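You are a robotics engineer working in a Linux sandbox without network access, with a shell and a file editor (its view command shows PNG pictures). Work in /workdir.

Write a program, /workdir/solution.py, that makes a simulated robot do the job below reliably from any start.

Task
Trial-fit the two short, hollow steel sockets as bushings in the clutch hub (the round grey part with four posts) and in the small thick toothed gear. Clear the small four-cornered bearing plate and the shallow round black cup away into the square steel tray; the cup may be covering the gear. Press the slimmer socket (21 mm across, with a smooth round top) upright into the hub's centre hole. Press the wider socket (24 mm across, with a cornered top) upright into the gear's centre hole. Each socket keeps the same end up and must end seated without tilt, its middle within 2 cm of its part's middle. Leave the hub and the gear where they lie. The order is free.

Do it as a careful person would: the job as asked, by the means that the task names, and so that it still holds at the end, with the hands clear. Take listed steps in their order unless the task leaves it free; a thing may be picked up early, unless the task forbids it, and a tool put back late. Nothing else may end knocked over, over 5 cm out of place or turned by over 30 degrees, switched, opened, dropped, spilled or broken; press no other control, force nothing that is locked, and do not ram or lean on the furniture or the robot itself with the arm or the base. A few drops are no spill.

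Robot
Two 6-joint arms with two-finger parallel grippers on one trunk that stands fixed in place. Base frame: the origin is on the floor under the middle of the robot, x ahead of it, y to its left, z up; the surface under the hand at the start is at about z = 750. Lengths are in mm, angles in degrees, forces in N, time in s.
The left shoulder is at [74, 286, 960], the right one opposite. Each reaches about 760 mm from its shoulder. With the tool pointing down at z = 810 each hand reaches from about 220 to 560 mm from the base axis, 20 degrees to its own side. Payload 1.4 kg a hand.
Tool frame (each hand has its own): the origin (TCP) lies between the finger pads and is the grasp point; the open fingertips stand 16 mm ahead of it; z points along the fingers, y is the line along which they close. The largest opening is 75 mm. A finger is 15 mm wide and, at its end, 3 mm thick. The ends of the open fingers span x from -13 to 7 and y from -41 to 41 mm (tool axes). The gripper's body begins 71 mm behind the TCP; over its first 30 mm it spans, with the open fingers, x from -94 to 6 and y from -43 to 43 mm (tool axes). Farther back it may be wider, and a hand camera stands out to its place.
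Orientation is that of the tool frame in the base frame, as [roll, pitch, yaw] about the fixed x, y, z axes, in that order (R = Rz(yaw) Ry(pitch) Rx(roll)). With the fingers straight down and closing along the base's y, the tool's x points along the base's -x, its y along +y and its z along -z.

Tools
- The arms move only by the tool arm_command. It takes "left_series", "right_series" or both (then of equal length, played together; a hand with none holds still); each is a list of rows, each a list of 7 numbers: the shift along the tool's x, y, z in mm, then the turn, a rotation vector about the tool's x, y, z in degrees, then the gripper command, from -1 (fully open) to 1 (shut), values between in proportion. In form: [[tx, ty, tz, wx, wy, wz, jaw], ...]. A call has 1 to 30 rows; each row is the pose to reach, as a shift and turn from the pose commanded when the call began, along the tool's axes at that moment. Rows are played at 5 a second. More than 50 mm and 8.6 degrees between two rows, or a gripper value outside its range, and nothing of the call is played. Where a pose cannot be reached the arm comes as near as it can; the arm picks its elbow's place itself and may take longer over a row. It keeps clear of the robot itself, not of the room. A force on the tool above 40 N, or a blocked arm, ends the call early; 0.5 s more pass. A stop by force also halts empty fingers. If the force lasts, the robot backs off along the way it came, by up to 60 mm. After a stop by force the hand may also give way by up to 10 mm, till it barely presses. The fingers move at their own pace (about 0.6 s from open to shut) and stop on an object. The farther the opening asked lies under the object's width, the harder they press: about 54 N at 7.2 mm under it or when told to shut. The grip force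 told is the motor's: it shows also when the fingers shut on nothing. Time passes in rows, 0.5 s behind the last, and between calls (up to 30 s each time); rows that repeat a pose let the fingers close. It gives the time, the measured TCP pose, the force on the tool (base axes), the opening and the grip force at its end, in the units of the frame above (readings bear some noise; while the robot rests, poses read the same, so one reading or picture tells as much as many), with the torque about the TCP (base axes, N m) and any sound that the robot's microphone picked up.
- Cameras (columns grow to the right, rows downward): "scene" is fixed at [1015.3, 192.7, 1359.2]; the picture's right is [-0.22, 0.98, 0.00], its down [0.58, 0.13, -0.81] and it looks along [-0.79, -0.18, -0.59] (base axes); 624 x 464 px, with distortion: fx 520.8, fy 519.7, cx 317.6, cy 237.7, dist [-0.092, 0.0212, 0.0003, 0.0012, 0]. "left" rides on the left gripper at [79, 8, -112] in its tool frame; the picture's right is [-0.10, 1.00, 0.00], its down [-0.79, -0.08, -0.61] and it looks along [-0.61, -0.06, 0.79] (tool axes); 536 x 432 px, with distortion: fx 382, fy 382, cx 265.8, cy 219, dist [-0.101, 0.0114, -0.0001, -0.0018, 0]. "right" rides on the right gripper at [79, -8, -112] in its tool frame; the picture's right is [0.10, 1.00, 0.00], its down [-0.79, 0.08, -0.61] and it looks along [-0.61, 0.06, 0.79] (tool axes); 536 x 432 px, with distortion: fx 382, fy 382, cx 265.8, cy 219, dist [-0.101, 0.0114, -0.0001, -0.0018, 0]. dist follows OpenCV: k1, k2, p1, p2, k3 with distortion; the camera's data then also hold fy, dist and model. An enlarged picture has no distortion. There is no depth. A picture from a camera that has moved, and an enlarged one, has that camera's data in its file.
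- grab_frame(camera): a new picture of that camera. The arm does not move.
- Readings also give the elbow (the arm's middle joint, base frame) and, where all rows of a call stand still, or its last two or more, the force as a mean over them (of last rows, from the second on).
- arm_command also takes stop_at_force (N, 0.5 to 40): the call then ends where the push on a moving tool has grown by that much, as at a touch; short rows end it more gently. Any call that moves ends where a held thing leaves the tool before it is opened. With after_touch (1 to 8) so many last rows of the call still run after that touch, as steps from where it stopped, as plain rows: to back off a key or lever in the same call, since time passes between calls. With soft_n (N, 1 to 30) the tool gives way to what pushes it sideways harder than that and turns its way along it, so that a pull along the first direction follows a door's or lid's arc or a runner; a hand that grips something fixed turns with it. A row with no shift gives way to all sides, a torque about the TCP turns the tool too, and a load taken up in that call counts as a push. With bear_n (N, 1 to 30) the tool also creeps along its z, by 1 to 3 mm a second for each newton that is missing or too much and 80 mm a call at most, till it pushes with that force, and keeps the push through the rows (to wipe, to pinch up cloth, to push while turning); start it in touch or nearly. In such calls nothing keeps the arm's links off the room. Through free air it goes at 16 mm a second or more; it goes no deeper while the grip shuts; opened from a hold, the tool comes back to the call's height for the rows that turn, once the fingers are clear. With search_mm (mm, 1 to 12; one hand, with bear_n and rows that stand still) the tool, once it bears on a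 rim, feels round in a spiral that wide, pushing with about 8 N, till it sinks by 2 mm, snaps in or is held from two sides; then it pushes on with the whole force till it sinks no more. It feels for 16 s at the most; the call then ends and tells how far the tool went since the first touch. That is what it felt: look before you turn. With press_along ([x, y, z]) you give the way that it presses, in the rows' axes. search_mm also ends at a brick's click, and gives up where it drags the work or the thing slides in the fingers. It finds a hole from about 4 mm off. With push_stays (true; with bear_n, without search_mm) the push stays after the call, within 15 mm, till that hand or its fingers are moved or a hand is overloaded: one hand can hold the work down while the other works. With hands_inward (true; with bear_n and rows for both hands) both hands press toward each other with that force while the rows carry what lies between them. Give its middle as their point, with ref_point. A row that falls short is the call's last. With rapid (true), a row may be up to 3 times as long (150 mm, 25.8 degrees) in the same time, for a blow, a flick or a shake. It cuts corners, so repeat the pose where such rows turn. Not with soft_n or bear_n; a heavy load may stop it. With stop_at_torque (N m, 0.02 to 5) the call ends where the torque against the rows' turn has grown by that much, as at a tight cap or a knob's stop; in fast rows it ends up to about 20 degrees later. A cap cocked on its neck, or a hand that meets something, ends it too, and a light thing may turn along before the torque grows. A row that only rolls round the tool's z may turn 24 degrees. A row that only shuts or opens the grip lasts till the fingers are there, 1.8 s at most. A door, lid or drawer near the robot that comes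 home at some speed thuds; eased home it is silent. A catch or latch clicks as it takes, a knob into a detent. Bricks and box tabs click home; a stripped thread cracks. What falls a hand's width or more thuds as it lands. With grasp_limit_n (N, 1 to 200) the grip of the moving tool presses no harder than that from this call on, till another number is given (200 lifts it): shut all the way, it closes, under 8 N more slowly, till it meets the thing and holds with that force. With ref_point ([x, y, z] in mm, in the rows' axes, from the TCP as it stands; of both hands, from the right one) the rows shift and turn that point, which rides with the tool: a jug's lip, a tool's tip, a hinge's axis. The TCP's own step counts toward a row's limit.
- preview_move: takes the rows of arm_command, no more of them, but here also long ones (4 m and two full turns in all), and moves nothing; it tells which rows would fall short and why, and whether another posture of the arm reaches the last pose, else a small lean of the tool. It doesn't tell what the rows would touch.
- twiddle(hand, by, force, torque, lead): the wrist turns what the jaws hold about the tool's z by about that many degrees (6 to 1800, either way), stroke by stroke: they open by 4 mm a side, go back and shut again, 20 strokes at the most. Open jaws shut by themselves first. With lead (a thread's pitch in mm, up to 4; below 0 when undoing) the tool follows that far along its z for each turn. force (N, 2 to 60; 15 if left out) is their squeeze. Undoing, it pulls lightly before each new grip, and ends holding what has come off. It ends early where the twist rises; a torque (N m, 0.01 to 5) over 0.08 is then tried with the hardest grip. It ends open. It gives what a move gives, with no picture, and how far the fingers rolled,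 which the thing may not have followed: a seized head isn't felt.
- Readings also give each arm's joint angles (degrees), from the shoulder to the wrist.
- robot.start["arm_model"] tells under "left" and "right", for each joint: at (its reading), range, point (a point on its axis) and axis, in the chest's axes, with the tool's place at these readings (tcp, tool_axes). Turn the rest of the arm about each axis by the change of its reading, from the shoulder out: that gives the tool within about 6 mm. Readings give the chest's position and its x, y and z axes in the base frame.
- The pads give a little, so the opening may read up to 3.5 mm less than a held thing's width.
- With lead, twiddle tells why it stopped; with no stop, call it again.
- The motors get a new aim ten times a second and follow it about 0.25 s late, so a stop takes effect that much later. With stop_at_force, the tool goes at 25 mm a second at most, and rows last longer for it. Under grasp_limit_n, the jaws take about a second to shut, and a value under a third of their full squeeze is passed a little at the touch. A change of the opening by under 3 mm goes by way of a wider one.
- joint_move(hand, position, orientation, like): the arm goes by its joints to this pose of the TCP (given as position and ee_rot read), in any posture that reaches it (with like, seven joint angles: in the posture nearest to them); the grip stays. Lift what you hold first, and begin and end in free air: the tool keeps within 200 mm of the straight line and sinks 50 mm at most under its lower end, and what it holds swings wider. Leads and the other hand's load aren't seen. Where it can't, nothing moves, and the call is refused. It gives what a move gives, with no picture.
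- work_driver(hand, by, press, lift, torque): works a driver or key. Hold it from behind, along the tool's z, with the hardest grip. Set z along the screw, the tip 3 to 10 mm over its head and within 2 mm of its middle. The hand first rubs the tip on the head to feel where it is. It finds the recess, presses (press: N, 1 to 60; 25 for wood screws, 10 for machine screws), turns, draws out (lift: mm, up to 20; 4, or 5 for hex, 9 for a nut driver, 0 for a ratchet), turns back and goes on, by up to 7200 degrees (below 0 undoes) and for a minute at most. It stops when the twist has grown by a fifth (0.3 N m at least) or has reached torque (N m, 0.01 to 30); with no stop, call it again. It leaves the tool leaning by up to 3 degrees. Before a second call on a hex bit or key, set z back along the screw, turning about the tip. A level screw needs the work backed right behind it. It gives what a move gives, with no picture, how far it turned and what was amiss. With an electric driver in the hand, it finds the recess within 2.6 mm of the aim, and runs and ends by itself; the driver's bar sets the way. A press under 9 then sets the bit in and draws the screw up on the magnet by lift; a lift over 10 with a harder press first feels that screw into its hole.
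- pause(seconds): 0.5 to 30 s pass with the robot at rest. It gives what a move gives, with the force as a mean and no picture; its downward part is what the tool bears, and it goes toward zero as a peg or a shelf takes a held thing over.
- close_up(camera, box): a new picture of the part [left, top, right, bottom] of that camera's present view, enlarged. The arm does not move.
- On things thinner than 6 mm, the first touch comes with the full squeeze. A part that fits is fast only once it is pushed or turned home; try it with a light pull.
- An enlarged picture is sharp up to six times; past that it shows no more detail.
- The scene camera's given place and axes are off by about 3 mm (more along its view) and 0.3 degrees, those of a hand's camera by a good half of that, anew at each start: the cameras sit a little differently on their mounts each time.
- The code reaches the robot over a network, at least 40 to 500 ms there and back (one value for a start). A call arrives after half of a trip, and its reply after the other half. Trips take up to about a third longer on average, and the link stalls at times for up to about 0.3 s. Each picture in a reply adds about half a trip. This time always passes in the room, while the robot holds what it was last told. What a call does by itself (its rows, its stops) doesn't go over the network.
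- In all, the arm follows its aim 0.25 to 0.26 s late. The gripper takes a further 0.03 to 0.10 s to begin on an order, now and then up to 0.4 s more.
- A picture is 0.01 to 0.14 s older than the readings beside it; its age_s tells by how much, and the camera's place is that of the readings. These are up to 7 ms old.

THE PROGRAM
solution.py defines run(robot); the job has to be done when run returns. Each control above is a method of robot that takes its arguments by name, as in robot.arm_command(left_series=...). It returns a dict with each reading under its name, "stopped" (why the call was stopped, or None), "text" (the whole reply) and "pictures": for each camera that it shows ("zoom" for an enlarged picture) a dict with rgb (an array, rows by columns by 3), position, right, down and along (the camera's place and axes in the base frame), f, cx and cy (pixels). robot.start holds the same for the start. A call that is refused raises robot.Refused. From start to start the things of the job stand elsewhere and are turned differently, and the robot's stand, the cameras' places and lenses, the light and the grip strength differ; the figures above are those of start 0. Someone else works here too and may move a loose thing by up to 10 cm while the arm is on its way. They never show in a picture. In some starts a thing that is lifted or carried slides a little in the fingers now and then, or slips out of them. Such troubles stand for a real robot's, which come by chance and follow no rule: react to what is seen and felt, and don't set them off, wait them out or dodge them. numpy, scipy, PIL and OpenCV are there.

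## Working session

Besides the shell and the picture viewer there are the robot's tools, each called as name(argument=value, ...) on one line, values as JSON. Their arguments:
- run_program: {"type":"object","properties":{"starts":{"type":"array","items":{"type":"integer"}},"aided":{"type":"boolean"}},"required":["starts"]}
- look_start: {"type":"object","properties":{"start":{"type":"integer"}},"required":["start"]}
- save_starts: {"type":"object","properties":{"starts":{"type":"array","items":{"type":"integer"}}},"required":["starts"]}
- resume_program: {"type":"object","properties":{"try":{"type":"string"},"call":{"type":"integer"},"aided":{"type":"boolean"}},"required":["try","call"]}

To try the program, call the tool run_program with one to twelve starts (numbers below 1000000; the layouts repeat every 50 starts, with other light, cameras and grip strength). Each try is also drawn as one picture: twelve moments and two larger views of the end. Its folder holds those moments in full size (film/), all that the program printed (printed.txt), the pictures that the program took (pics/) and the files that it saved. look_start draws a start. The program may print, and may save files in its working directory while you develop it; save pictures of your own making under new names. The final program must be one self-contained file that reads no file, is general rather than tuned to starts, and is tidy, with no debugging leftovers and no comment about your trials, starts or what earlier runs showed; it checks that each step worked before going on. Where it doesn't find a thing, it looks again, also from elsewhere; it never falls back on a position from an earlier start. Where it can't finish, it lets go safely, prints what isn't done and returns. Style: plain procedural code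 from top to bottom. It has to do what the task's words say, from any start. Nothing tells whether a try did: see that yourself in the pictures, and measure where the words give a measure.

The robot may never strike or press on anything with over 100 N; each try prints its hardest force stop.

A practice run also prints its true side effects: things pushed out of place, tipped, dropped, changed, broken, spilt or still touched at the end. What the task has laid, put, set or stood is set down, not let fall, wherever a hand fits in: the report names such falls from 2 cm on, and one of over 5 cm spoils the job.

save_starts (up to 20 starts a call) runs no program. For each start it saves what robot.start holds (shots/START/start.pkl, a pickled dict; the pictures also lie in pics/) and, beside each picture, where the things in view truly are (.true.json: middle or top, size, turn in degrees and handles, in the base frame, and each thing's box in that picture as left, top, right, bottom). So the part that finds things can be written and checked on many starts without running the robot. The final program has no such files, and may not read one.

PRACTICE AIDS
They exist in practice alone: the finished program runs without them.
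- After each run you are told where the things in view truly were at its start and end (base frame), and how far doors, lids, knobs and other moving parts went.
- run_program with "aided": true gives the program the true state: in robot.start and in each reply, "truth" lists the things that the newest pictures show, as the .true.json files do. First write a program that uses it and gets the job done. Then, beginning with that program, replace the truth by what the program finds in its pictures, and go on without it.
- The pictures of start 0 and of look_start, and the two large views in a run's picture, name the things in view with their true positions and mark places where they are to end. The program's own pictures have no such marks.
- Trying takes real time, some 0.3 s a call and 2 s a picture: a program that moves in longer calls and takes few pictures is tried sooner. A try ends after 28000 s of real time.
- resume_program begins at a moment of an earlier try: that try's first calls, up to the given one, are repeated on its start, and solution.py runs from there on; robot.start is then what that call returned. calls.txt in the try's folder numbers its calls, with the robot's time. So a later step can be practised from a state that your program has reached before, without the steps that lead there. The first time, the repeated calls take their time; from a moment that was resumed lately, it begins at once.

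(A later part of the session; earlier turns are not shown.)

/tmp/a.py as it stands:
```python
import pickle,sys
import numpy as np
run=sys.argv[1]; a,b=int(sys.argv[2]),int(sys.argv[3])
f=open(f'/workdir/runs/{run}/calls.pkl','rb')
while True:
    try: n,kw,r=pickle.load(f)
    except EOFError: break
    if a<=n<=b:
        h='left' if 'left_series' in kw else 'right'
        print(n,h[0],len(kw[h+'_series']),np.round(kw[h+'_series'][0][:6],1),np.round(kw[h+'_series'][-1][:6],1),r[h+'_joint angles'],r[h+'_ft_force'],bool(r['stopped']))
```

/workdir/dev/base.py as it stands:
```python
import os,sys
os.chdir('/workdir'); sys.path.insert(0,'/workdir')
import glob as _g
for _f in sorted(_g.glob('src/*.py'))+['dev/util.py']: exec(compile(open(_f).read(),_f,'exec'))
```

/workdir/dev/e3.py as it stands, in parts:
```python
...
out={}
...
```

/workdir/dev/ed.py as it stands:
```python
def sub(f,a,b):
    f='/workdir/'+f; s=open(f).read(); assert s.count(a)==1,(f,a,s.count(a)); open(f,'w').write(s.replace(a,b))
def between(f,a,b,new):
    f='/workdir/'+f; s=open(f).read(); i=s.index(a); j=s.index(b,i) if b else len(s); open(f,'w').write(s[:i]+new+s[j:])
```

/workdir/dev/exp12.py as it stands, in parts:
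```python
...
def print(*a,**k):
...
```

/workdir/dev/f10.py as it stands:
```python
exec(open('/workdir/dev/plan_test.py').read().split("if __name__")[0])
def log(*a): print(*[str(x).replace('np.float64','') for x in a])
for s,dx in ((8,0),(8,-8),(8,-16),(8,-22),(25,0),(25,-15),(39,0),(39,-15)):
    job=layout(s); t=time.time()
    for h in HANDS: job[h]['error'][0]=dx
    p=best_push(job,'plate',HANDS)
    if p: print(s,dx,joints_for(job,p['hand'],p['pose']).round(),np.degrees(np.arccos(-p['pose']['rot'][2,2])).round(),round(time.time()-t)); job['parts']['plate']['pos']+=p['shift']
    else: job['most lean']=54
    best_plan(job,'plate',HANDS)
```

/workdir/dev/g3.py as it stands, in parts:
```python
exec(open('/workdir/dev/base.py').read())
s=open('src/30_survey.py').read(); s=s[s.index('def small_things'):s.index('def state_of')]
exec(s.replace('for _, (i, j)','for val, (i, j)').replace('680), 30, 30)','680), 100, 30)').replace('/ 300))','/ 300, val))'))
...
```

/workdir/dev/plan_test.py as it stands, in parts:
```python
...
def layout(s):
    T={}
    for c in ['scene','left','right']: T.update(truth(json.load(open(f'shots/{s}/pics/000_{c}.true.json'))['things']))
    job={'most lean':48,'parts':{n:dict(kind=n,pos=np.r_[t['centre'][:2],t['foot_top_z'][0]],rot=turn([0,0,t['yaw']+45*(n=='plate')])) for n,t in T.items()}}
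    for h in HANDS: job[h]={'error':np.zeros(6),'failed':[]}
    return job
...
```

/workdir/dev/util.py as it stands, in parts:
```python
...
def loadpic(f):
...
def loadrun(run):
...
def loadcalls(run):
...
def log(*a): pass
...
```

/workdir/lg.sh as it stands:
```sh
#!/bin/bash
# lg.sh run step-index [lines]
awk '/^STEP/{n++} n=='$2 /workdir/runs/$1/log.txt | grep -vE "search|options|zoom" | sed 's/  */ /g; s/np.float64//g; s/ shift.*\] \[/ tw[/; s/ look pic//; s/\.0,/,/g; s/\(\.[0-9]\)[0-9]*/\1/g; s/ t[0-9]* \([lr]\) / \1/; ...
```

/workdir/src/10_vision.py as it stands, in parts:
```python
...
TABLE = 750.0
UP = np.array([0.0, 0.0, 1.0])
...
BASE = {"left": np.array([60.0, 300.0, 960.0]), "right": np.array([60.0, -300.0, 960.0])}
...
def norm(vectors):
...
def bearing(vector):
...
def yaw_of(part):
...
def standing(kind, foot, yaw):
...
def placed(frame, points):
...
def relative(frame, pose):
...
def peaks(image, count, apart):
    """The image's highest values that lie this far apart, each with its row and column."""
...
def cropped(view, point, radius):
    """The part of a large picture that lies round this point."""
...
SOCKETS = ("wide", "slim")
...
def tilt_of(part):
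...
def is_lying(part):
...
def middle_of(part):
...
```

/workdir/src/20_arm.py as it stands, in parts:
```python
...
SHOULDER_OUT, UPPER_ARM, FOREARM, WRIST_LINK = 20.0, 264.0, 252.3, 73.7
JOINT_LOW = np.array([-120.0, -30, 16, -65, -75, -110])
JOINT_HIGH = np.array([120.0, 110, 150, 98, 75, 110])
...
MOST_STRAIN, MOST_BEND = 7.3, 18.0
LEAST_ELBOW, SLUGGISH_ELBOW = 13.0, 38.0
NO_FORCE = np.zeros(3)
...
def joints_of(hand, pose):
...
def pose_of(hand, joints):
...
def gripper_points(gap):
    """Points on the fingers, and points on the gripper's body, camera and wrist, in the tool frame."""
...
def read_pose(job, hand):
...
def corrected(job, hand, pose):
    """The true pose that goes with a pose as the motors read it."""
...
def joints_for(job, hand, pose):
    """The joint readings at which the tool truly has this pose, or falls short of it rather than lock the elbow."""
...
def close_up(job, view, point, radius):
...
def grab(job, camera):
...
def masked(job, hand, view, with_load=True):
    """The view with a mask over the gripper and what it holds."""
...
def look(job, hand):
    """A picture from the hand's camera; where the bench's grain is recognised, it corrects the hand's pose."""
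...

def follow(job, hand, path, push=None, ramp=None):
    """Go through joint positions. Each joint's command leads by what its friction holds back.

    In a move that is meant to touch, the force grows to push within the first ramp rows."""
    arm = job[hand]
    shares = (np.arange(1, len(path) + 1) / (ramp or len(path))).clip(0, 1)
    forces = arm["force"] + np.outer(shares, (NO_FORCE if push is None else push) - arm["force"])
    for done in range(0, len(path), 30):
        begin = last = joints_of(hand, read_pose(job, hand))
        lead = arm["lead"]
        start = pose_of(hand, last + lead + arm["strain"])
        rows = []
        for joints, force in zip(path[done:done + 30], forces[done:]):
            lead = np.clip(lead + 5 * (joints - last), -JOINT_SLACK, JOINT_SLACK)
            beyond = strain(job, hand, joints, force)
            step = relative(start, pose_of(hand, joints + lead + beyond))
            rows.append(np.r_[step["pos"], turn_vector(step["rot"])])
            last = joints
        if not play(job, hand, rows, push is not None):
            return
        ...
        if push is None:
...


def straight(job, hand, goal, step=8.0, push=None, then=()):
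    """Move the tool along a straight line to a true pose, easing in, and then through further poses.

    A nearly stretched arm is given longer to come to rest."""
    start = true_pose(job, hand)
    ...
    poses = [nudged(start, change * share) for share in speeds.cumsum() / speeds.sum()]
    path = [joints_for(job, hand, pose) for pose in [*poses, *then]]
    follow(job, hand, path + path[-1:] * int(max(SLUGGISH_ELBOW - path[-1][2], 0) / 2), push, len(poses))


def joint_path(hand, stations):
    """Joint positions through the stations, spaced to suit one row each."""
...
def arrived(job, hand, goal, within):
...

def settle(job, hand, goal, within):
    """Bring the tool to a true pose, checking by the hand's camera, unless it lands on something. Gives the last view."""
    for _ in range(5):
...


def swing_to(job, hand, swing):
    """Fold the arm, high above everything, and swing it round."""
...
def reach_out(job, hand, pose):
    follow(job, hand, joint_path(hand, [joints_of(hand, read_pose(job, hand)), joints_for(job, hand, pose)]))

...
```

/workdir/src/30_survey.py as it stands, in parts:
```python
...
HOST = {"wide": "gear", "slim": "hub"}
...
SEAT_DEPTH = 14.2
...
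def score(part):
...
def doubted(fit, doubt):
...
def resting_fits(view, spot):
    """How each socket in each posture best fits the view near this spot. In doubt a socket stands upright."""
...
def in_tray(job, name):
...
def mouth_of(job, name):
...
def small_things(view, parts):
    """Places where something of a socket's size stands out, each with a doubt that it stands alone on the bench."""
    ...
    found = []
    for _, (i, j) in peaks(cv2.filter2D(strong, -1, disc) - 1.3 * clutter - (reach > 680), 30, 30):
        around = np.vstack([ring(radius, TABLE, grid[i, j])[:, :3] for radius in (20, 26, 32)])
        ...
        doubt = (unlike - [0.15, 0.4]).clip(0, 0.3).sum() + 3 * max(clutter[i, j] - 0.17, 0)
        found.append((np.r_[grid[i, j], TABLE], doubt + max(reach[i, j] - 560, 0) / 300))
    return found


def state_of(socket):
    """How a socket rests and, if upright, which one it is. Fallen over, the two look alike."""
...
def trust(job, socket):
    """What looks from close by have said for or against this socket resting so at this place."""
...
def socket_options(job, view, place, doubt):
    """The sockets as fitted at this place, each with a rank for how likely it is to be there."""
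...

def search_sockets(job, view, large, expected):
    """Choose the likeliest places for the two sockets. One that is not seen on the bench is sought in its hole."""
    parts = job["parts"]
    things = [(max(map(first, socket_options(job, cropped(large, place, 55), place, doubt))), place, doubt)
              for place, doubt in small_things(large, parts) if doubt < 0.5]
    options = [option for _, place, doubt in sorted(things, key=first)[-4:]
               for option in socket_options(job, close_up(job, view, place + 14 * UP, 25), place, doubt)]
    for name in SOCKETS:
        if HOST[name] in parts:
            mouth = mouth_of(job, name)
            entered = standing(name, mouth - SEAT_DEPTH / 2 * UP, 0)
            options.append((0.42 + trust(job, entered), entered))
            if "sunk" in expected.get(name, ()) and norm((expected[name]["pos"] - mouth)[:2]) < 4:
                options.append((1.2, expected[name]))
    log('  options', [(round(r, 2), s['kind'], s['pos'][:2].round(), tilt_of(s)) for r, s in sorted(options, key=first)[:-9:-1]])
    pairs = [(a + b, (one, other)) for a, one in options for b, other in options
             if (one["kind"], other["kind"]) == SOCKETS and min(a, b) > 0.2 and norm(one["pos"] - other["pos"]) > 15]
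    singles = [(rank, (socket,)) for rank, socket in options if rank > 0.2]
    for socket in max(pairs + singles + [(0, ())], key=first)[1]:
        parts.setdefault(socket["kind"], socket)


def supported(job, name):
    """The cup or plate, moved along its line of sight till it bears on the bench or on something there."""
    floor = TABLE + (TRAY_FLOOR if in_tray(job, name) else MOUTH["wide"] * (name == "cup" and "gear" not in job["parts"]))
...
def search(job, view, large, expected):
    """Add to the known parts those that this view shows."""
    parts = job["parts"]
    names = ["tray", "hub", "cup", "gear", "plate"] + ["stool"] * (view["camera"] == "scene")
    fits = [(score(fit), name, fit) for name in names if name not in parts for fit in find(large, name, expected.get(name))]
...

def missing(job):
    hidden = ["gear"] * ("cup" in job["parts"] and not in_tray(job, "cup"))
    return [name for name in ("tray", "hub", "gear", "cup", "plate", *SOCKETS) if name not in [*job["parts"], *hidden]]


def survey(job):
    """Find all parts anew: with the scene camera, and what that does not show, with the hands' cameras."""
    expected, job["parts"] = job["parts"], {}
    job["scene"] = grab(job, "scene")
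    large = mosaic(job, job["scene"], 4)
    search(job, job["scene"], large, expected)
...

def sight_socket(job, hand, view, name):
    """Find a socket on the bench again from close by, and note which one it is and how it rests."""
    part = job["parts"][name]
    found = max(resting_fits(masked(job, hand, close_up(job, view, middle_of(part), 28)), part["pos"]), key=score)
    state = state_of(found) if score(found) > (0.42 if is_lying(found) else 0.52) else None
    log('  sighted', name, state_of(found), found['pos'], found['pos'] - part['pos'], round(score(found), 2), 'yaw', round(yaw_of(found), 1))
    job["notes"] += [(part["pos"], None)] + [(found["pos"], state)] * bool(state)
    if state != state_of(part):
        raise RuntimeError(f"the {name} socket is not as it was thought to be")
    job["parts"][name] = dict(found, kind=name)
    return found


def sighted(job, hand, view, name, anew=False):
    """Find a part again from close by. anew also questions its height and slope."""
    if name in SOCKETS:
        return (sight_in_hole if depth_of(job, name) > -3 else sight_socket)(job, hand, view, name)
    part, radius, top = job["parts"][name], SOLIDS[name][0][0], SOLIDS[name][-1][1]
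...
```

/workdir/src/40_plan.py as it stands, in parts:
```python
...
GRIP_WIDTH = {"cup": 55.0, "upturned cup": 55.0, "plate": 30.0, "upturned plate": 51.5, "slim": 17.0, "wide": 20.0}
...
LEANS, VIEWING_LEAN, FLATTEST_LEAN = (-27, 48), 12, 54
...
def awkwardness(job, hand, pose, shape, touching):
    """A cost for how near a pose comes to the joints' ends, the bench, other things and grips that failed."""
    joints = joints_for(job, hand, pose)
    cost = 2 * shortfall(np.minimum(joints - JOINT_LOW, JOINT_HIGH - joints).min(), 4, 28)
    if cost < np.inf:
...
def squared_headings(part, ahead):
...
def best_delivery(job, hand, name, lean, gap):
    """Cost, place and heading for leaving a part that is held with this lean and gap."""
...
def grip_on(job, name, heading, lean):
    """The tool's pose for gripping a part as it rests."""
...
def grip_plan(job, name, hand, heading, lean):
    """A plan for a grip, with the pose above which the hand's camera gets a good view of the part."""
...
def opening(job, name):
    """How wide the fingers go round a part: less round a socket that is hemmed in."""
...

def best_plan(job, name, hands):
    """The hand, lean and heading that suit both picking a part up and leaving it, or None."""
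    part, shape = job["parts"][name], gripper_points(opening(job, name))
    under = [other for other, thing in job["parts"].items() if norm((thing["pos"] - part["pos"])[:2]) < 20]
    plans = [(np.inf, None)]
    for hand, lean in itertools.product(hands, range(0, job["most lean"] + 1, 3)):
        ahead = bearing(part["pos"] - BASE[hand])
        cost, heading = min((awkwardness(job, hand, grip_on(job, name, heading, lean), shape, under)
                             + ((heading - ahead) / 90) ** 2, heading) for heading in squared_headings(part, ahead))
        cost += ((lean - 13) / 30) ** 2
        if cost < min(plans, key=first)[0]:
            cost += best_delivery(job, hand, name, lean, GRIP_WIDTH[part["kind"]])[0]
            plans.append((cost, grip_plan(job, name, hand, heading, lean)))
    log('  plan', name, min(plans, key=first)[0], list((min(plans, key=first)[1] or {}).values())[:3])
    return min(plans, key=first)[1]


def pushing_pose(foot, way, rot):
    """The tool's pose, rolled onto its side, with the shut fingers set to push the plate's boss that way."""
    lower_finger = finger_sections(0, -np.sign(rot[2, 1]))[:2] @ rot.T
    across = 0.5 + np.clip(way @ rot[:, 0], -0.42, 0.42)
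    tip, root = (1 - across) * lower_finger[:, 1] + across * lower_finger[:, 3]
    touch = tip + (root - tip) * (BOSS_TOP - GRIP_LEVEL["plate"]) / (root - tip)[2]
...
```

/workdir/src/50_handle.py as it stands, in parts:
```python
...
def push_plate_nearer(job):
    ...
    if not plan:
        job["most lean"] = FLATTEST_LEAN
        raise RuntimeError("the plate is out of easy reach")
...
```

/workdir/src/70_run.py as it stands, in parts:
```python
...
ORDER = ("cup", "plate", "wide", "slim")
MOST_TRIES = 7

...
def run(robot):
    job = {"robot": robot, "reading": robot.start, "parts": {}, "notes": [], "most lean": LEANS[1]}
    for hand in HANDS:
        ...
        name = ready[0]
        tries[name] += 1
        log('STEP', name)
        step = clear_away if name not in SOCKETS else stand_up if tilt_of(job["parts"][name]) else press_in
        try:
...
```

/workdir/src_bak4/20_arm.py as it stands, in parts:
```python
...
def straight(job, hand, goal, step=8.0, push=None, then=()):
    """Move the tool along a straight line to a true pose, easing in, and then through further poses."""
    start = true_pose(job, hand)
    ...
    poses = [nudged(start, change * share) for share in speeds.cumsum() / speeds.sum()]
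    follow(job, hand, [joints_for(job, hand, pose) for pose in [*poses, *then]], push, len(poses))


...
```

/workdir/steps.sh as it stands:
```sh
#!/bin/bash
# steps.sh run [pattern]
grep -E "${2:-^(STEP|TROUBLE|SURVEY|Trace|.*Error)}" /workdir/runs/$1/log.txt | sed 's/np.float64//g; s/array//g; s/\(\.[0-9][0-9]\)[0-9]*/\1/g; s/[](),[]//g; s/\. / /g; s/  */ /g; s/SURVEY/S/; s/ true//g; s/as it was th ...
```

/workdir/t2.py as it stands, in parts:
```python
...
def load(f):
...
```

```bash
cd /workdir && cat > /tmp/e.py <<'E'
exec(open('/workdir/dev/ed.py').read())
f='src/30_survey.py'
sub(f,'''    for _, (i, j) in peaks(cv2.filter2D(strong, -1, disc) - 1.3 * clutter - (reach > 680), 30, 30):''','''    for value, (i, j) in peaks(cv2.filter2D(strong, -1, disc) - 1.3 * clutter - (reach > 680), 100, 30):''')
sub(f,'''        found.append((np.r_[grid[i, j], TABLE], doubt + max(reach[i, j] - 560, 0) / 300))
    return found
''','''        doubt += max(reach[i, j] - 560, 0) / 300
        found.append((value - 0.3 * doubt, np.r_[grid[i, j], TABLE], doubt))
    return [(place, doubt) for _, place, doubt in sorted(found, key=first)[-26:] if doubt < 0.5]
''')
between(f,'def search_sockets(','def supported(','''def search_sockets(job, view, large, expected):
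    """Choose the likeliest places for the sockets from all views so far. One not seen on the bench is sought in its hole."""
    parts, options = job["parts"], job["options"]
    things = [(max(map(first, socket_options(job, cropped(large, place, 55), place, doubt))), place, doubt)
              for place, doubt in small_things(large, parts)]
    for _, place, doubt in sorted(things, key=first)[-4:]:
        options += socket_options(job, close_up(job, view, place + 14 * UP, 25), place, doubt)
    for name in SOCKETS:
        if HOST[name] in parts:
            mouth = mouth_of(job, name)
            entered = standing(name, mouth - SEAT_DEPTH / 2 * UP, 0)
            options.append((0.42 + trust(job, entered), entered))
            if "sunk" in expected.get(name, ()) and norm((expected[name]["pos"] - mouth)[:2]) < 4:
                options.append((1.2, expected[name]))
    options = [dict(socket, rank=rank) for rank, socket in options if rank > 0.2]
    choices = [[], *([socket] for socket in options)]
    choices += [[one, other] for one in options for other in options
                if (one["kind"], other["kind"]) == SOCKETS and norm(one["pos"] - other["pos"]) > 15]
    for socket in max(choices, key=lambda sockets: sum(socket["rank"] for socket in sockets)):
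        parts[socket["kind"]] = socket
    log('  options', view['camera'], [(round(parts[n]['rank'], 2), n, parts[n]['pos'][:2].round(), tilt_of(parts[n])) for n in SOCKETS if n in parts])


''')
sub(f,'''    """Add to the known parts those that this view shows."""
    parts = job["parts"]
''','''    """Add to the known parts those that this view shows."""
    parts = job["parts"] = {name: part for name, part in job["parts"].items() if name not in SOCKETS}
''')
sub(f,'''def missing(job):
    hidden = ["gear"] * ("cup" in job["parts"] and not in_tray(job, "cup"))
    return [name for name in ("tray", "hub", "gear", "cup", "plate", *SOCKETS) if name not in [*job["parts"], *hidden]]
''','''def missing(job):
    """The parts that have not been found, or not convincingly. The gear may lie under the cup."""
    found = [name for name, part in job["parts"].items() if part.get("rank", 1) > 0.5]
    found += ["gear"] * ("cup" in found and not in_tray(job, "cup"))
    return [name for name in ("tray", "hub", "gear", "cup", "plate", *SOCKETS) if name not in found]
''')
sub(f,'''    expected, job["parts"] = job["parts"], {}
    job["scene"] = grab(job, "scene")
''','''    expected = job["parts"]
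    job.update(parts={}, options=[], scene=grab(job, "scene"))
''')
between(f,'def sight_socket(','def sighted(','''def sight_socket(job, hand, view, name):
    """Find a socket on the bench again from close by, and note which one it is and how it rests.

    Where it has just been seen upright, it may be partly hidden."""
    part = job["parts"][name]
    fits = resting_fits(masked(job, hand, close_up(job, view, middle_of(part), 28)), part["pos"])
    found = max((doubted(fit, -0.15 * (trust(job, fit) > 0 and not tilt_of(fit))) for fit in fits), key=score)
    state = state_of(found) if score(found) > (0.42 if is_lying(found) else 0.52) else None
    log('  sighted', name, state_of(found), found['pos'], found['pos'] - part['pos'], round(score(found), 2), 'yaw', round(yaw_of(found), 1))
    job["notes"] += [(part["pos"], None)] + [(found["pos"], state)] * bool(state)
    if state != state_of(part):
        raise RuntimeError(f"the {name} socket is not as it was thought to be")
    job["parts"][name] = dict(found, kind=name)
    return found


''')
sub('src/70_run.py','MOST_TRIES = 7','MOST_TRIES = 10')
E
python /tmp/e.py; for i in 2 4 6 7; do ./lg.sh 039_start108 $i 70 | cut -c1-105 | awk '/TROUBLE/{exit} {print}' | tail -9; done
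```

```text
 plan plate 4.7 ['left' (-35.8) 48]
 #94 l21 [322.1 195.3 1010.8] F [-2.6 1.4 -1.6] gap 74.8 
 65 l 397 tool [ 319.4 204.2 1009.4] [-21.8 0.6 3.8] tw[ 4.6 3.6 -0.7]
 #96 l21 [682.6 17.6 892.1] F [-10.2 3.2 0.4] gap 74.8 
 66 l None tool [684.3 22.5 874. ] [-36.2 -48.6 -0.1] tw[ 4.6 3.6 -0.7]
 plan plate 5.3 ['left' (-35.8) 48]
 #98 l2 [681.1 19.5 841.3] F [12.7 -5.4 -1.6] gap 74.8 
 67 l 110 tool [665.6 27.2 821.7] [-35.7 -46.2 -0.7] tw[ 4.8 3.7 -1.1]
 #100 l20 [675.6 19.8 811.2] F [-1.9 1.3 -3.2] gap 45.8 STOP the force on the tool passed its limit at 40
 drag 2.2 {'hand': 'left' 'shift': array([-12.9 48.3 0. ]) 'doubt': 0}
 #176 l3 [693.2 -14.8 863.8] F [-14.7 6.3 0.6] gap 74.8 
 122 l 100 tool [680. -6. 815.7] [ 66. 0.2 -42.2] tw[ 8.8 3.8 -1.1]
 #178 l16 [703.7 -19.6 846.0] F [-8.8 4.3 1.8] gap 0.0 
 123 l 92 tool [697.4 -13.6 820.1] [ 65.9 0.1 -48.2] tw[ 5.6 3.7 -1.1]
 #180 l17 [699.1 -16.9 817.4] F [-10 3.9 2.0] gap 0.0 
 124 l 46 tool [689. -9.7 792.5] [ 66.3 0. -44.9] tw[ 5.6 3.7 -1.1]
 sighted plate [694.4 19.8 750. ] [0. 0.1 0. ] [0. 0.] 0.7 yaw 43.0 0
 #183 l17 [699.1 -15.7 789.7] F [1.6 -0.5 -0.6] gap 0.0 STOP the force on the tool passed its limit at 40
STEP plate
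 plan plate 3.6 ['left' (-34.7) 48]
 #257 l21 [321.3 204.1 1010.8] F [-4.2 1.6 -3.8] gap 75.0 
 179 l 382 tool [ 318.5 213. 1010. ] [-21.1 1.1 4.3] tw[ 4.6 3.7 -0.7]
 #259 l21 [690.4 29.8 910.2] F [-22.7 8.9 -2.9] gap 75.0 STOP the arm was blocked
 #289 l19 [695.1 37.6 812.3] F [-12.3 3.7 0.0] gap 46.0 
 #290 l16 [683.8 38.5 790.5] F [7.3 -2.3 1.2] gap 46.0 
 #291 l15 [685.5 40.7 796.8] F [-2.8 1.5 -1.8] gap 46.0 
 204 l None tool [684.8 41.2 800.3] [-34.6 -47.6 0. ] tw[ 1.8 3.8 -1. ]
 #293 l14 [690.8 36.4 805.7] F [-9 2.9 0.4] gap 46.0 
 #294 l15 [685.6 41.9 791.4] F [15 -5.8 -2.5] gap 45.9 
 #295 l14 [690.7 37.2 813.8] F [-8 3 1.6] gap 46.0 
 205 l 104 tool [676.1 45.5 792.7] [-34. -45.8 -0.8] tw[ 5.4 3.7 -1.1]
 #297 l18 [690.3 36.9 796.6] F [-3.9 1 0.4] gap 45.9 STOP the force on the tool passed its limit at 40 N 
```

```bash
cd /workdir && python /tmp/a.py 039_start108 96 100 | sed 's/\[[^]]*\] *\[[^]]*\]//' ;  python /tmp/a.py 039_start108 174 185 | sed 's/\[[^]]*\] *\[[^]]*\]//';  python /tmp/a.py 039_start108 259 259 | sed 's/\[[^]]*\] *\[[^]]*\]//'; python /tmp/a.py 039_start108 280 299 | sed 's/\[[^]]*\] *\[[^]]*\]//'; grep "look pic" runs/039_start108/log.txt | awk '($3>=65&&$3<=67)||($3>=120&&$3<=124)||($3>=198&&$3<=205)' | sed 's/  */ /g' | cut -c10-150
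```

```text
96 l 21  [21.5, 72.8, 0.0, 23.3, 31.6, 75.6, -8.8] [-10.2, 3.2, 0.4] False
98 l 2  [21.4, 74.6, 0.0, 29.9, 25.4, 75.9, -8.3] [12.7, -5.4, -1.6] False
100 l 20  [21.7, 76.7, 0.0, 31.1, 24.1, 76.2, -8.7] [-1.9, 1.3, -3.2] True
174 l 20  [19.5, 59.1, 0.0, 53.1, 17.9, 83.7, 88.1] [-12.9, 5.0, 0.6] False
176 l 3  [21.7, 71.9, 0.0, 38.7, 18.4, 85.0, 90.0] [-14.7, 6.3, 0.6] False
178 l 16  [21.7, 76.4, 0.0, 35.7, 14.0, 85.0, 90.0] [-8.8, 4.3, 1.8] False
180 l 17  [21.8, 79.6, 0.0, 33.5, 16.4, 85.3, 90.2] [-10.0, 3.9, 2.0] False
183 l 17  [21.6, 83.5, 0.0, 31.1, 15.7, 85.2, 90.3] [1.6, -0.5, -0.6] True
184 l 26  [21.7, 78.8, 0.0, 31.0, 25.0, 85.2, 90.3] [16.7, -6.6, -3.9] True
185 l 22  [21.6, 73.8, 0.0, 29.7, 31.5, 85.1, 90.3] [-4.8, 1.8, -2.9] False
259 l 21  [20.4, 70.0, 0.0, 26.1, 29.7, 76.2, -8.7] [-22.7, 8.9, -2.9] True
283 l 21  [20.1, 8.4, 0.0, 87.1, 80.9, 89.7, 0.5] [-0.6, 0.6, -0.7] False
285 l 21  [20.5, 70.6, 0.0, 27.8, 29.2, 76.1, -9.1] [-12.2, 4.2, -1.1] False
287 l 2  [20.2, 70.4, 0.0, 37.5, 23.4, 75.7, -8.6] [14.6, -5.2, -0.3] False
289 l 19  [19.5, 77.5, 0.0, 31.4, 19.9, 75.5, -8.5] [-12.3, 3.7, 0.0] False
290 l 16  [19.8, 78.4, 0.0, 32.5, 21.2, 75.7, -8.6] [7.3, -2.3, 1.2] False
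291 l 15  [19.6, 77.3, 0.0, 33.7, 20.5, 75.9, -8.5] [-2.8, 1.5, -1.8] False
293 l 14  [19.7, 78.4, 0.0, 30.1, 21.6, 75.6, -8.4] [-9.0, 2.9, 0.4] False
294 l 15  [19.6, 77.9, 0.0, 33.6, 20.3, 76.2, -8.6] [15.0, -5.8, -2.5] False
295 l 14  [19.7, 76.6, 0.0, 32.3, 20.8, 75.8, -8.5] [-8.0, 3.0, 1.6] False
297 l 18  [19.8, 79.4, 0.0, 30.1, 21.2, 75.9, -8.5] [-3.9, 1.0, 0.4] True
298 l 25  [19.7, 80.0, 0.0, 30.7, 24.5, 75.9, -8.6] [1.4, -0.5, -2.3] True
299 l 27  [19.7, 70.5, 0.0, 29.2, 33.3, 75.8, -8.6] [10.1, -3.2, -0.1] False
 65 l 397 tool [ 319.4 204.2 1009.4] [-21.8 0.6 3.8] shift [10.7 -9. -4.7] [ 4.6 3.6 -0.7]
 66 l None tool [684.3 22.5 874. ] [-36.2 -48.6 -0.1] shift [10.7 -9. -4.7] [ 4.6 3.6 -0.7]
 67 l 110 tool [665.6 27.2 821.7] [-35.7 -46.2 -0.7] shift [-5. -6.5 -5.9] [ 4.8 3.7 -1.1]
 120 l 362 tool [ 321.3 216.8 1007.7] [-20.9 2.2 3.5] shift [10.9 -9. -4.5] [ 4.6 3.6 -0.6]
 121 l 139 tool [675.1 20.1 881.5] [ 66. -0.4 -44.3] shift [10.1 -9.8 -5. ] [ 5.6 3.9 -1.1]
 122 l 100 tool [680. -6. 815.7] [ 66. 0.2 -42.2] shift [ 5.3 -8.3 -18.8] [ 8.8 3.8 -1.1]
 123 l 92 tool [697.4 -13.6 820.1] [ 65.9 0.1 -48.2] shift [ 2.5 -6.9 -5.1] [ 5.6 3.7 -1.1]
 124 l 46 tool [689. -9.7 792.5] [ 66.3 0. -44.9] shift [-0.1 -6.2 -4.8] [ 5.6 3.7 -1.1]
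 201 l 387 tool [ 318.7 211.6 1013.5] [-21. 1.1 3.4] shift [11.1 -9.4 -4.8] [ 4.7 3.7 -0.7]
 202 l None tool [688.6 35.2 873.2] [-35.7 -48.5 0.7] shift [11.1 -9.4 -4.8] [ 4.7 3.7 -0.7]
 203 l 89 tool [676.1 36.9 845.4] [-35.3 -47.9 0. ] shift [ 0.7 -9.7 9.2] [ 1.8 3.8 -1. ]
 204 l None tool [684.8 41.2 800.3] [-34.6 -47.6 0. ] shift [ 0.7 -9.7 9.2] [ 1.8 3.8 -1. ]
 205 l 104 tool [676.1 45.5 792.7] [-34. -45.8 -0.8] shift [-2. -6.5 -6.1] [ 5.4 3.7 -1.1]
```

```bash
cd /workdir && cat > /tmp/b.py <<'E'
exec(open('/workdir/dev/base.py').read())
for run in ['039_start108','039_start139','039_start51','039_start55']:
    C={n:(kw,r) for n,kw,r in loadcalls(run)}; rows=[]; M={}
    for f in sorted(glob.glob(f'runs/{run}/pics/*_left.json')+glob.glob(f'runs/{run}/pics/*_right.json')):
        n=int(os.path.basename(f).split('_')[0]); h=f.split('_')[-1][:-5]
        if n-1 not in C: continue
        p=json.load(open(f)); r=C[n-1][1]; cam={'pos':np.array(p['position']),'rot':np.array([p['right'],p['down'],p['along']]).T}
        rp=read_pose({'reading':r},h); rows.append((n,h,cam,rp,len(C[n-1][0].get(h+'_series',[]))))
        M.setdefault(h,[]).append(relative(cam,rp)['pos'])
    D=[(norm(placed(cam,np.median(M[h],0))-rp['pos']),n,k,int(joints_of(h,rp)[2]),int(rp['pos'][2])) for n,h,cam,rp,k in rows]
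    print(run,np.percentile([d[0] for d in D],[50,80,90,95]),[(round(d[0]),)+d[1:] for d in sorted(D)[-12:]])
E
python /tmp/b.py; grep -h "plan plate" runs/039*/log.txt runs/030*/log.txt| awk '{printf "%.1f ", $3}'
```

```text
039_start108 [126.49 457.72 609.72 631.07] [(318, 67, 5, 106, 794), (349, 33, 2, 35, 867), (450, 290, 19, 17, 812), (463, 146, 8, 47, 747), (532, 261, 30, 72, 1010), (582, 150, 30, 73, 1013), (598, 443, 30, 74, 1014), (613, 664, 2, 75, 1007), (614, 551, 2, 74, 1006), (633, 476, 0, 73, 1006), (734, 754, 7, 73, 1010), (743, 377, 0, 73, 1006)]
039_start139 [128.59 510.31 639.5  724.23] [(346, 318, 10, 57, 805), (366, 33, 3, 33, 838), (414, 253, 0, 73, 1005), (456, 164, 3, 30, 761), (547, 75, 1, 74, 1005), (627, 397, 0, 74, 1004), (630, 395, 0, 74, 1004), (639, 369, 2, 74, 1005), (642, 465, 5, 74, 1004), (723, 169, 10, 74, 1005), (729, 231, 2, 73, 1005), (831, 120, 16, 74, 1005)]
039_start51 [145.88 426.62 627.16 646.37] [(317, 36, 9, 43, 826), (342, 320, 8, 44, 799), (356, 168, 12, 134, 820), (366, 172, 5, 136, 780), (425, 202, 0, 73, 1008), (428, 145, 19, 20, 804), (622, 289, 0, 74, 1004), (627, 287, 0, 74, 1004), (627, 261, 3, 74, 1005), (631, 285, 0, 74, 1004), (669, 374, 5, 73, 1004), (764, 178, 26, 73, 1007)]
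039_start55 [ 97.66 322.79 332.47 362.27] [(117, 419, 12, 95, 794), (165, 34, 2, 118, 856), (218, 96, 12, 48, 836), (228, 137, 12, 83, 818), (294, 198, 2, 74, 1004), (323, 390, 10, 103, 805), (323, 94, 5, 53, 776), (323, 91, 9, 52, 784), (327, 88, 14, 49, 819), (355, 151, 13, 38, 834), (367, 384, 20, 73, 1007), (462, 495, 25, 74, 1013)]
4.7 5.3 0.0 0.0 0.0 3.7 3.6 3.6 0.0 0.0 3.5 3.6 3.1 3.2 1.1 1.3 0.7 0.7 0.8 0.8 2.0 1.9 5.6 5.5 1.7 1.7 1.7 1.7 0.3 0.3 1.5 1.5 2.0 2.0 0.0 0.0 0.0 0.0 0.0 0.0 0.0 0.0 0.0 0.0 0.0 0.0 0.0 0.0 0.0 0.0 0.0 0.0 0.0 0.0 0.0 0.0 0.0 0.0 0.0 0.0 0.0 0.0 
```

```bash
cd /workdir && cat > /tmp/b.py <<'E'
exec(open('/workdir/dev/base.py').read())
for run in ['039_start108','039_start139','039_start51','039_start55']:
    C={n:(kw,r) for n,kw,r in loadcalls(run)}; rows=[]; M={}; V,_=loadrun(run)
    for l in open(f'runs/{run}/log.txt'):
        w=l.split()
        if w and w[0][0]=='#': n=int(w[0][1:])
        if 'look pic' in l:
            v=V[int(w[2])]; h=v['tag'].split()[1]; cam=loadpic(v['file']); cam={k:cam[k] for k in('pos','rot')}
            rp=read_pose({'reading':C[n][1]},h); rows.append((n,h,cam,rp,len(C[n][0].get(h+'_series',[]))))
            M.setdefault(h,[]).append(relative(cam,rp)['pos'])
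    D=[(norm(placed(cam,np.median(M[h],0))-rp['pos']),n,k,int(joints_of(h,rp)[2]),int(rp['pos'][2])) for n,h,cam,rp,k in rows]
    print(run,np.percentile([d[0] for d in D],[50,80,90,95]),[(round(d[0]),)+d[1:] for d in sorted(D)[-12:]])
E
python /tmp/b.py; grep "plan plate" runs/039*/log.txt | grep -v inf | sed 's/runs.039_start//; s/.log.txt: *plan plate//; s/np.float64//' | awk '$2>0.9' | cut -c1-60
```

```text
039_start108 [0.38 0.75 0.97 1.2 ] [(1, 327, 2, 34, 871), (1, 502, 2, 80, 865), (1, 325, 20, 35, 896), (1, 133, 9, 27, 793), (1, 174, 20, 39, 906), (1, 540, 2, 81, 860), (1, 336, 11, 45, 787), (2, 285, 21, 13, 891), (2, 127, 23, 17, 868), (2, 287, 2, 23, 842), (3, 176, 3, 24, 863), (4, 129, 3, 29, 834)]
039_start139 [0.34 0.56 1.26 1.47] [(1, 284, 15, 74, 1005), (1, 143, 20, 13, 848), (1, 103, 14, 29, 799), (1, 110, 15, 28, 767), (1, 30, 17, 8, 881), (1, 112, 15, 28, 768), (1, 106, 11, 29, 780), (2, 114, 15, 27, 768), (2, 108, 15, 28, 767), (2, 101, 8, 31, 837), (2, 32, 3, 33, 838), (3, 145, 1, 25, 843)]
039_start51 [0.37 0.5  0.61 0.72] [(1, 149, 5, 40, 769), (1, 244, 17, 61, 786), (1, 291, 5, 96, 806), (1, 321, 15, 42, 794), (1, 215, 8, 99, 801), (1, 201, 7, 89, 882), (1, 33, 2, 35, 859), (1, 284, 10, 84, 878), (1, 213, 3, 100, 778), (1, 210, 5, 100, 778), (1, 142, 1, 12, 851), (2, 203, 2, 95, 847)]
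039_start55 [0.41 0.65 0.88 1.12] [(1, 90, 9, 52, 784), (1, 437, 13, 89, 795), (1, 176, 18, 29, 867), (1, 430, 5, 89, 804), (1, 192, 9, 45, 797), (1, 142, 12, 41, 818), (1, 145, 9, 46, 783), (1, 190, 2, 41, 830), (1, 221, 7, 112, 897), (1, 178, 2, 36, 838), (1, 188, 15, 28, 868), (2, 180, 9, 41, 799)]
108 4.747133293027428 ['left', (-35.8), 48]
108 5.339939315004402 ['left', (-35.8), 48]
108 3.6931414280386923 ['left', (-34.7), 48]
108 3.6376542226409865 ['left', (-34.7), 48]
108 3.5959965066109953 ['left', (-34.7), 48]
139 3.5000299852833447 ['left', (-20.5), 48]
139 3.6036990867053014 ['left', (-20.5), 48]
139 3.0858005422741046 ['left', (-20.3), 48]
139 3.1821846436196077 ['left', (-20.3), 48]
50 1.1225496480072863 ['right', (27.0), 36]
50 1.2855227176545005 ['right', (27.0), 36]
51 1.9994745350894956 ['left', (-20.7), 39]
51 1.9092567984290765 ['left', (-20.7), 39]
51 5.557472801867042 ['left', (-19.1), 48]
51 5.507882720070079 ['left', (-19.1), 48]
54 1.7188683377525071 ['right', (24.2), 42]
54 1.7235777994235957 ['right', (24.2), 42]
54 1.708415505971572 ['right', (24.2), 42]
54 1.712596713552419 ['right', (24.2), 42]
56 1.5060150964282353 ['left', (-20.4), 36]
56 1.529802647046536 ['left', (-20.4), 36]
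59 1.9693441818753974 ['left', (-21.7), 42]
59 1.9571133714180293 ['left', (-21.7), 42]
```

```bash
cd /workdir && cat > /tmp/e.py <<'E'
exec(open('/workdir/dev/ed.py').read())
f='src/20_arm.py'
sub(f,'JOINT_LOW = np.array([-120.0, -30, 16,','JOINT_LOW = np.array([-120.0, -30, 18,')
sub(f,'LEAST_ELBOW, SLUGGISH_ELBOW = 13.0, 38.0','LEAST_ELBOW, EASY_ELBOW, SLUGGISH_ELBOW = 19.5, 28.0, 38.0')
sub(f,'''    In a move that is meant to touch, the force grows to push within the first ramp rows."""
    arm = job[hand]
    shares = (np.arange(1, len(path) + 1) / (ramp or len(path))).clip(0, 1)
''','''    In a move that is meant to touch, the force grows to push within the first ramp rows.
    A nearly stretched arm is given longer to come to rest."""
    arm, path = job[hand], path + path[-1:] * int(max(SLUGGISH_ELBOW - path[-1][2], 0) / 2)
    shares = (np.arange(1, len(path) + 1) / ramp).clip(0, 1)
''')
sub(f,'push=None, ramp=None','push=None, ramp=1')
sub(f,'''easing in, and then through further poses.

    A nearly stretched arm is given longer to come to rest."""''','''easing in, and then through further poses."""''')
sub(f,'''    path = [joints_for(job, hand, pose) for pose in [*poses, *then]]
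    follow(job, hand, path + path[-1:] * int(max(SLUGGISH_ELBOW - path[-1][2], 0) / 2), push, len(poses))
''','''    follow(job, hand, [joints_for(job, hand, pose) for pose in [*poses, *then]], push, len(poses))
''')
between(f,'def settle(','def swing_to(','''def within_reach(job, hand, pose):
    return corrected(job, hand, pose_of(hand, joints_for(job, hand, pose)))


def settle(job, hand, goal, within):
    """Bring the tool to a true pose, checking by the hand's camera, unless it lands on something. Gives the last view."""
    for _ in range(5):
        for _ in range(3):
            straight(job, hand, goal)
            blocked = job["reading"][hand + "_ft_force"][2] > 13
            if blocked or arrived(job, hand, within_reach(job, hand, goal), within):
                break
        view = look(job, hand)
        if blocked or arrived(job, hand, within_reach(job, hand, goal), within):
            break
    return view


''')
sub(f,'''    follow(job, hand, joint_path(hand, [joints_of(hand, read_pose(job, hand)), joints_for(job, hand, pose)]))''','''    joints = joints_for(job, hand, pose)
    follow(job, hand, joint_path(hand, [joints_of(hand, read_pose(job, hand)), joints]) + [joints] * 3)''')
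f='src/40_plan.py'
between(f,'def best_plan(','def pushing_pose(','''def best_plan(job, name, hands):
    """The hand, lean and heading that suit both picking a part up and leaving it, or None.

    The plate is gripped with a stretched arm only once pushing it nearer has been ruled out."""
    part, shape = job["parts"][name], gripper_points(opening(job, name))
    under = [other for other, thing in job["parts"].items() if norm((thing["pos"] - part["pos"])[:2]) < 20]
    choosy = name == "plate" and job["may push"]
    plans = [(np.inf, None)]
    for hand, lean in itertools.product(hands, range(0, 1 + (LEANS[1] if job["may push"] else FLATTEST_LEAN), 3)):
        ahead = bearing(part["pos"] - BASE[hand])
        cost, heading = min((awkwardness(job, hand, grip_on(job, name, heading, lean), shape, under)
                             + ((heading - ahead) / 90) ** 2, heading) for heading in squared_headings(part, ahead))
        cost += ((lean - 13) / 30) ** 2
        stretched = joints_for(job, hand, grip_on(job, name, heading, lean))[2] < EASY_ELBOW
        if cost < min(plans, key=first)[0] and not (choosy and stretched):
            cost += best_delivery(job, hand, name, lean, GRIP_WIDTH[part["kind"]])[0]
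            plans.append((cost, grip_plan(job, name, hand, heading, lean)))
    log('  plan', name, min(plans, key=first)[0], list((min(plans, key=first)[1] or {}).values())[:3])
    return min(plans, key=first)[1]


''')
sub('src/50_handle.py','job["most lean"] = FLATTEST_LEAN','job["may push"] = False')
sub('src/70_run.py','"most lean": LEANS[1]','"may push": True')
sub('dev/plan_test.py',"'most lean':48","'may push':True")
sub('dev/f10.py',"job['most lean']=54","job['may push']=False")
E
python /tmp/e.py; python dev/f10.py
```

```text
  drag 3.313823934406937 {'hand': 'left', 'shift': array([-12.94,  48.3 ,   0.  ]), 'doubt': 1.6}
8 0 [-20.  76.  33.  26.  -3.  87.] 45.0 2
  plan plate 2.4164301550236242 ['left', (-20.4), 48]
  drag 3.8990405118886713 {'hand': 'left', 'shift': array([-12.94,  48.3 ,   0.  ]), 'doubt': 1.6}
8 -8 [-20.  77.  33.  22.  -3.  87.] 48.0 1
  plan plate 3.059144990496708 ['left', (-20.4), 48]
  drag 4.198780335193387 {'hand': 'left', 'shift': array([-12.94,  48.3 ,   0.  ]), 'doubt': 1.6}
8 -16 [-23.  79.  25.  31.  10. 101.] 45.0 1
  plan plate inf []
  drag 4.516978985530745 {'hand': 'left', 'shift': array([-12.94,  48.3 ,   0.  ]), 'doubt': 1.6}
8 -22 [-23.  79.  28.  26.  11. 100.] 48.0 1
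  plan plate inf []
  drag 2.045648964475741 {'hand': 'left', 'shift': array([-48.3 , -12.94,   0.  ]), 'doubt': 0}
25 0 [-21.  81.  28.  21.  10.  98.] 51.0 4
  plan plate 2.9525890206767675 ['left', (-50.4), 48]
  drag 2.690981221917337 {'hand': 'left', 'shift': array([-43.3,  25. ,   0. ]), 'doubt': 1.6}
25 -15 [-27.  78.  33.  18.   3. -87.] 51.0 3
  plan plate 2.3463499349970944 ['left', (-35.2), 48]
  drag 1.998048771038689 {'hand': 'left', 'shift': array([-50.,   0.,   0.]), 'doubt': 0}
39 0 [-22.  81.  30.  16.  11.  98.] 54.0 4
  plan plate 1.9964515378562435 ['left', (-37.5), 48]
  drag 2.6596252748637967 {'hand': 'left', 'shift': array([-43.3,  25. ,   0. ]), 'doubt': 1.6}
39 -15 [-19.  77.  37.  12.  -3.  88.] 54.0 3
  plan plate 2.209611827266106 ['left', (-23.2), 48]
```

```bash
cd /workdir && cat > /tmp/e.py <<'E'
exec(open('/workdir/dev/ed.py').read())
f='src/40_plan.py'
sub(f,'''    The plate is gripped with a stretched arm only once pushing it nearer has been ruled out."""''','''    Only as a last resort does a hand lean very flat, or stretch for the plate, which can be pushed nearer."""''')
sub(f,'''name == "plate" and job["may push"]''','''name == "plate" and not job["last resort"]''')
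sub(f,'''(LEANS[1] if job["may push"] else FLATTEST_LEAN)''','''(FLATTEST_LEAN if job["last resort"] else LEANS[1])''')
sub('src/50_handle.py','''        job["may push"] = False
''','')
sub('src/70_run.py',', "may push": True','')
sub('src/70_run.py','''        tries[name] += 1
''','''        tries[name] += 1
        job["last resort"] = tries[name] > MOST_TRIES / 2
''')
sub('dev/plan_test.py',"'may push':True","'last resort':False")
sub('dev/f10.py',"job['may push']=False","job['last resort']=True")
E
python /tmp/e.py; ./build.sh; ./steps.sh 039_start139 "^(STEP|TROUBLE)|sighted wide|drag" | cut -c1-300; ./steps.sh 039_start56 "^(STEP|TROUBLE)|load|ROCK" | cut -c1-500
```

```text
* cup;
* plate; drag 2.06 {'hand': 'right' 'shift': -35.4 35.4 0 'doubt': 0}; drag 1.93 {'hand': 'right' 'shift': -25 43.3 0 'doubt': 0};
* plate;TROUBLE the left arm was stopped: stopped in row 13 left hand: the held thing left the tool; the commanded pos;
* plate;
* wide; sighted wide slim 534.3 -282.9 750 13 0.9 0 0.12 yaw 5.2;TROUBLE the wide socket is not ;
* wide; sighted wide wide 591 -354.2 750 0.3 0.6 0 0.79 yaw 23.3; sighted wide wide 591 -354.2 750 0 -0 0 0.82 yaw 23.3;
* slim;

* cup;
* plate;
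* wide; load 0 0.1 0.2 0.83 0.5 0.1 -0.1 0 -0.8 0 0.84; ROCK hd -0 t6 -1 -0.1 -0.9 ph 0 Fz 14.1 0 0 21 H-90 yaw -16 tilt 6; ROCK hd -0 t6 -0.2 0.1 -7.6 ph 0 Fz 11.9 1 0 14 H-93 yaw -13 tilt 6; ROCK hd -0 t2 -0.1 0.1 -11.7 ph 0 Fz 10.8 0 0 10 H-93 yaw -12 tilt 2; ROCK hd -0 t0 0.6 0.7 -14.8 ph 0 Fz 15.2 0 0 8 H-93 yaw -14 tilt 0; ROCK hd -0 t0 0.4 0.7 -14.9 ph 0 Fz 18.9 0 0 8 H-93 yaw -13 tilt 0;
* slim; load 0 0 -2.6 0.77 3.4 0 -4.7 -0 -1.6 -0.1 0.92; ROCK hd 9 t6 1.6 -0.1 -3.8 ph -5 Fz 17.6 0 0 15 H-1 yaw -20 tilt 6; ROCK hd 14 t2 2.6 0.1 -3.5 ph 0 Fz 19.0 0 0 16 H-1 yaw -15 tilt 4; ROCK hd 9 t6 6.1 0.1 -6.6 ph -5 Fz 17.5 3 0 14 H-1 yaw -19 tilt 17; load -0 0.1 0.1 0.7 -6.7 0 2.8 -0.1 12.6 0.7 0.91;TROUBLE the socket sits askew in the fingers;
* slim; load 0 0 0.1 0.88 1.6 0 -1.1 -0.1 0.1 -0.6 0.92; ROCK hd 9 t6 -0.8 -0.2 -1.1 ph -5 Fz 18.1 0 0 15 H-1 yaw -21 tilt 6; ROCK hd 9 t6 -0.8 -0.2 -1.1 ph -5 Fz 18.0 0 0 15 H-1 yaw -21 tilt 6; ROCK hd 14 t6 -0.6 -0 -1.2 ph -0 Fz 18.7 0 0 15 H-1 yaw -16 tilt 6; ROCK hd 19 t6 -0.3 0.1 -1.3 ph 5 Fz 21.6 1 0 15 H-1 yaw -10 tilt 6; ROCK hd 24 t6 0.1 0.2 -1.4 ph -5 Fz 19.1 1 0 15 H-1 yaw -5 tilt 7; ROCK hd 29 t6 0.7 0.1 -2.9 ph -0 Fz 16.7 1 1 14 H-1 yaw 0 tilt 7; ROCK hd 29 t2 0.7 0.1 -5.4 ph -0 Fz 
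```

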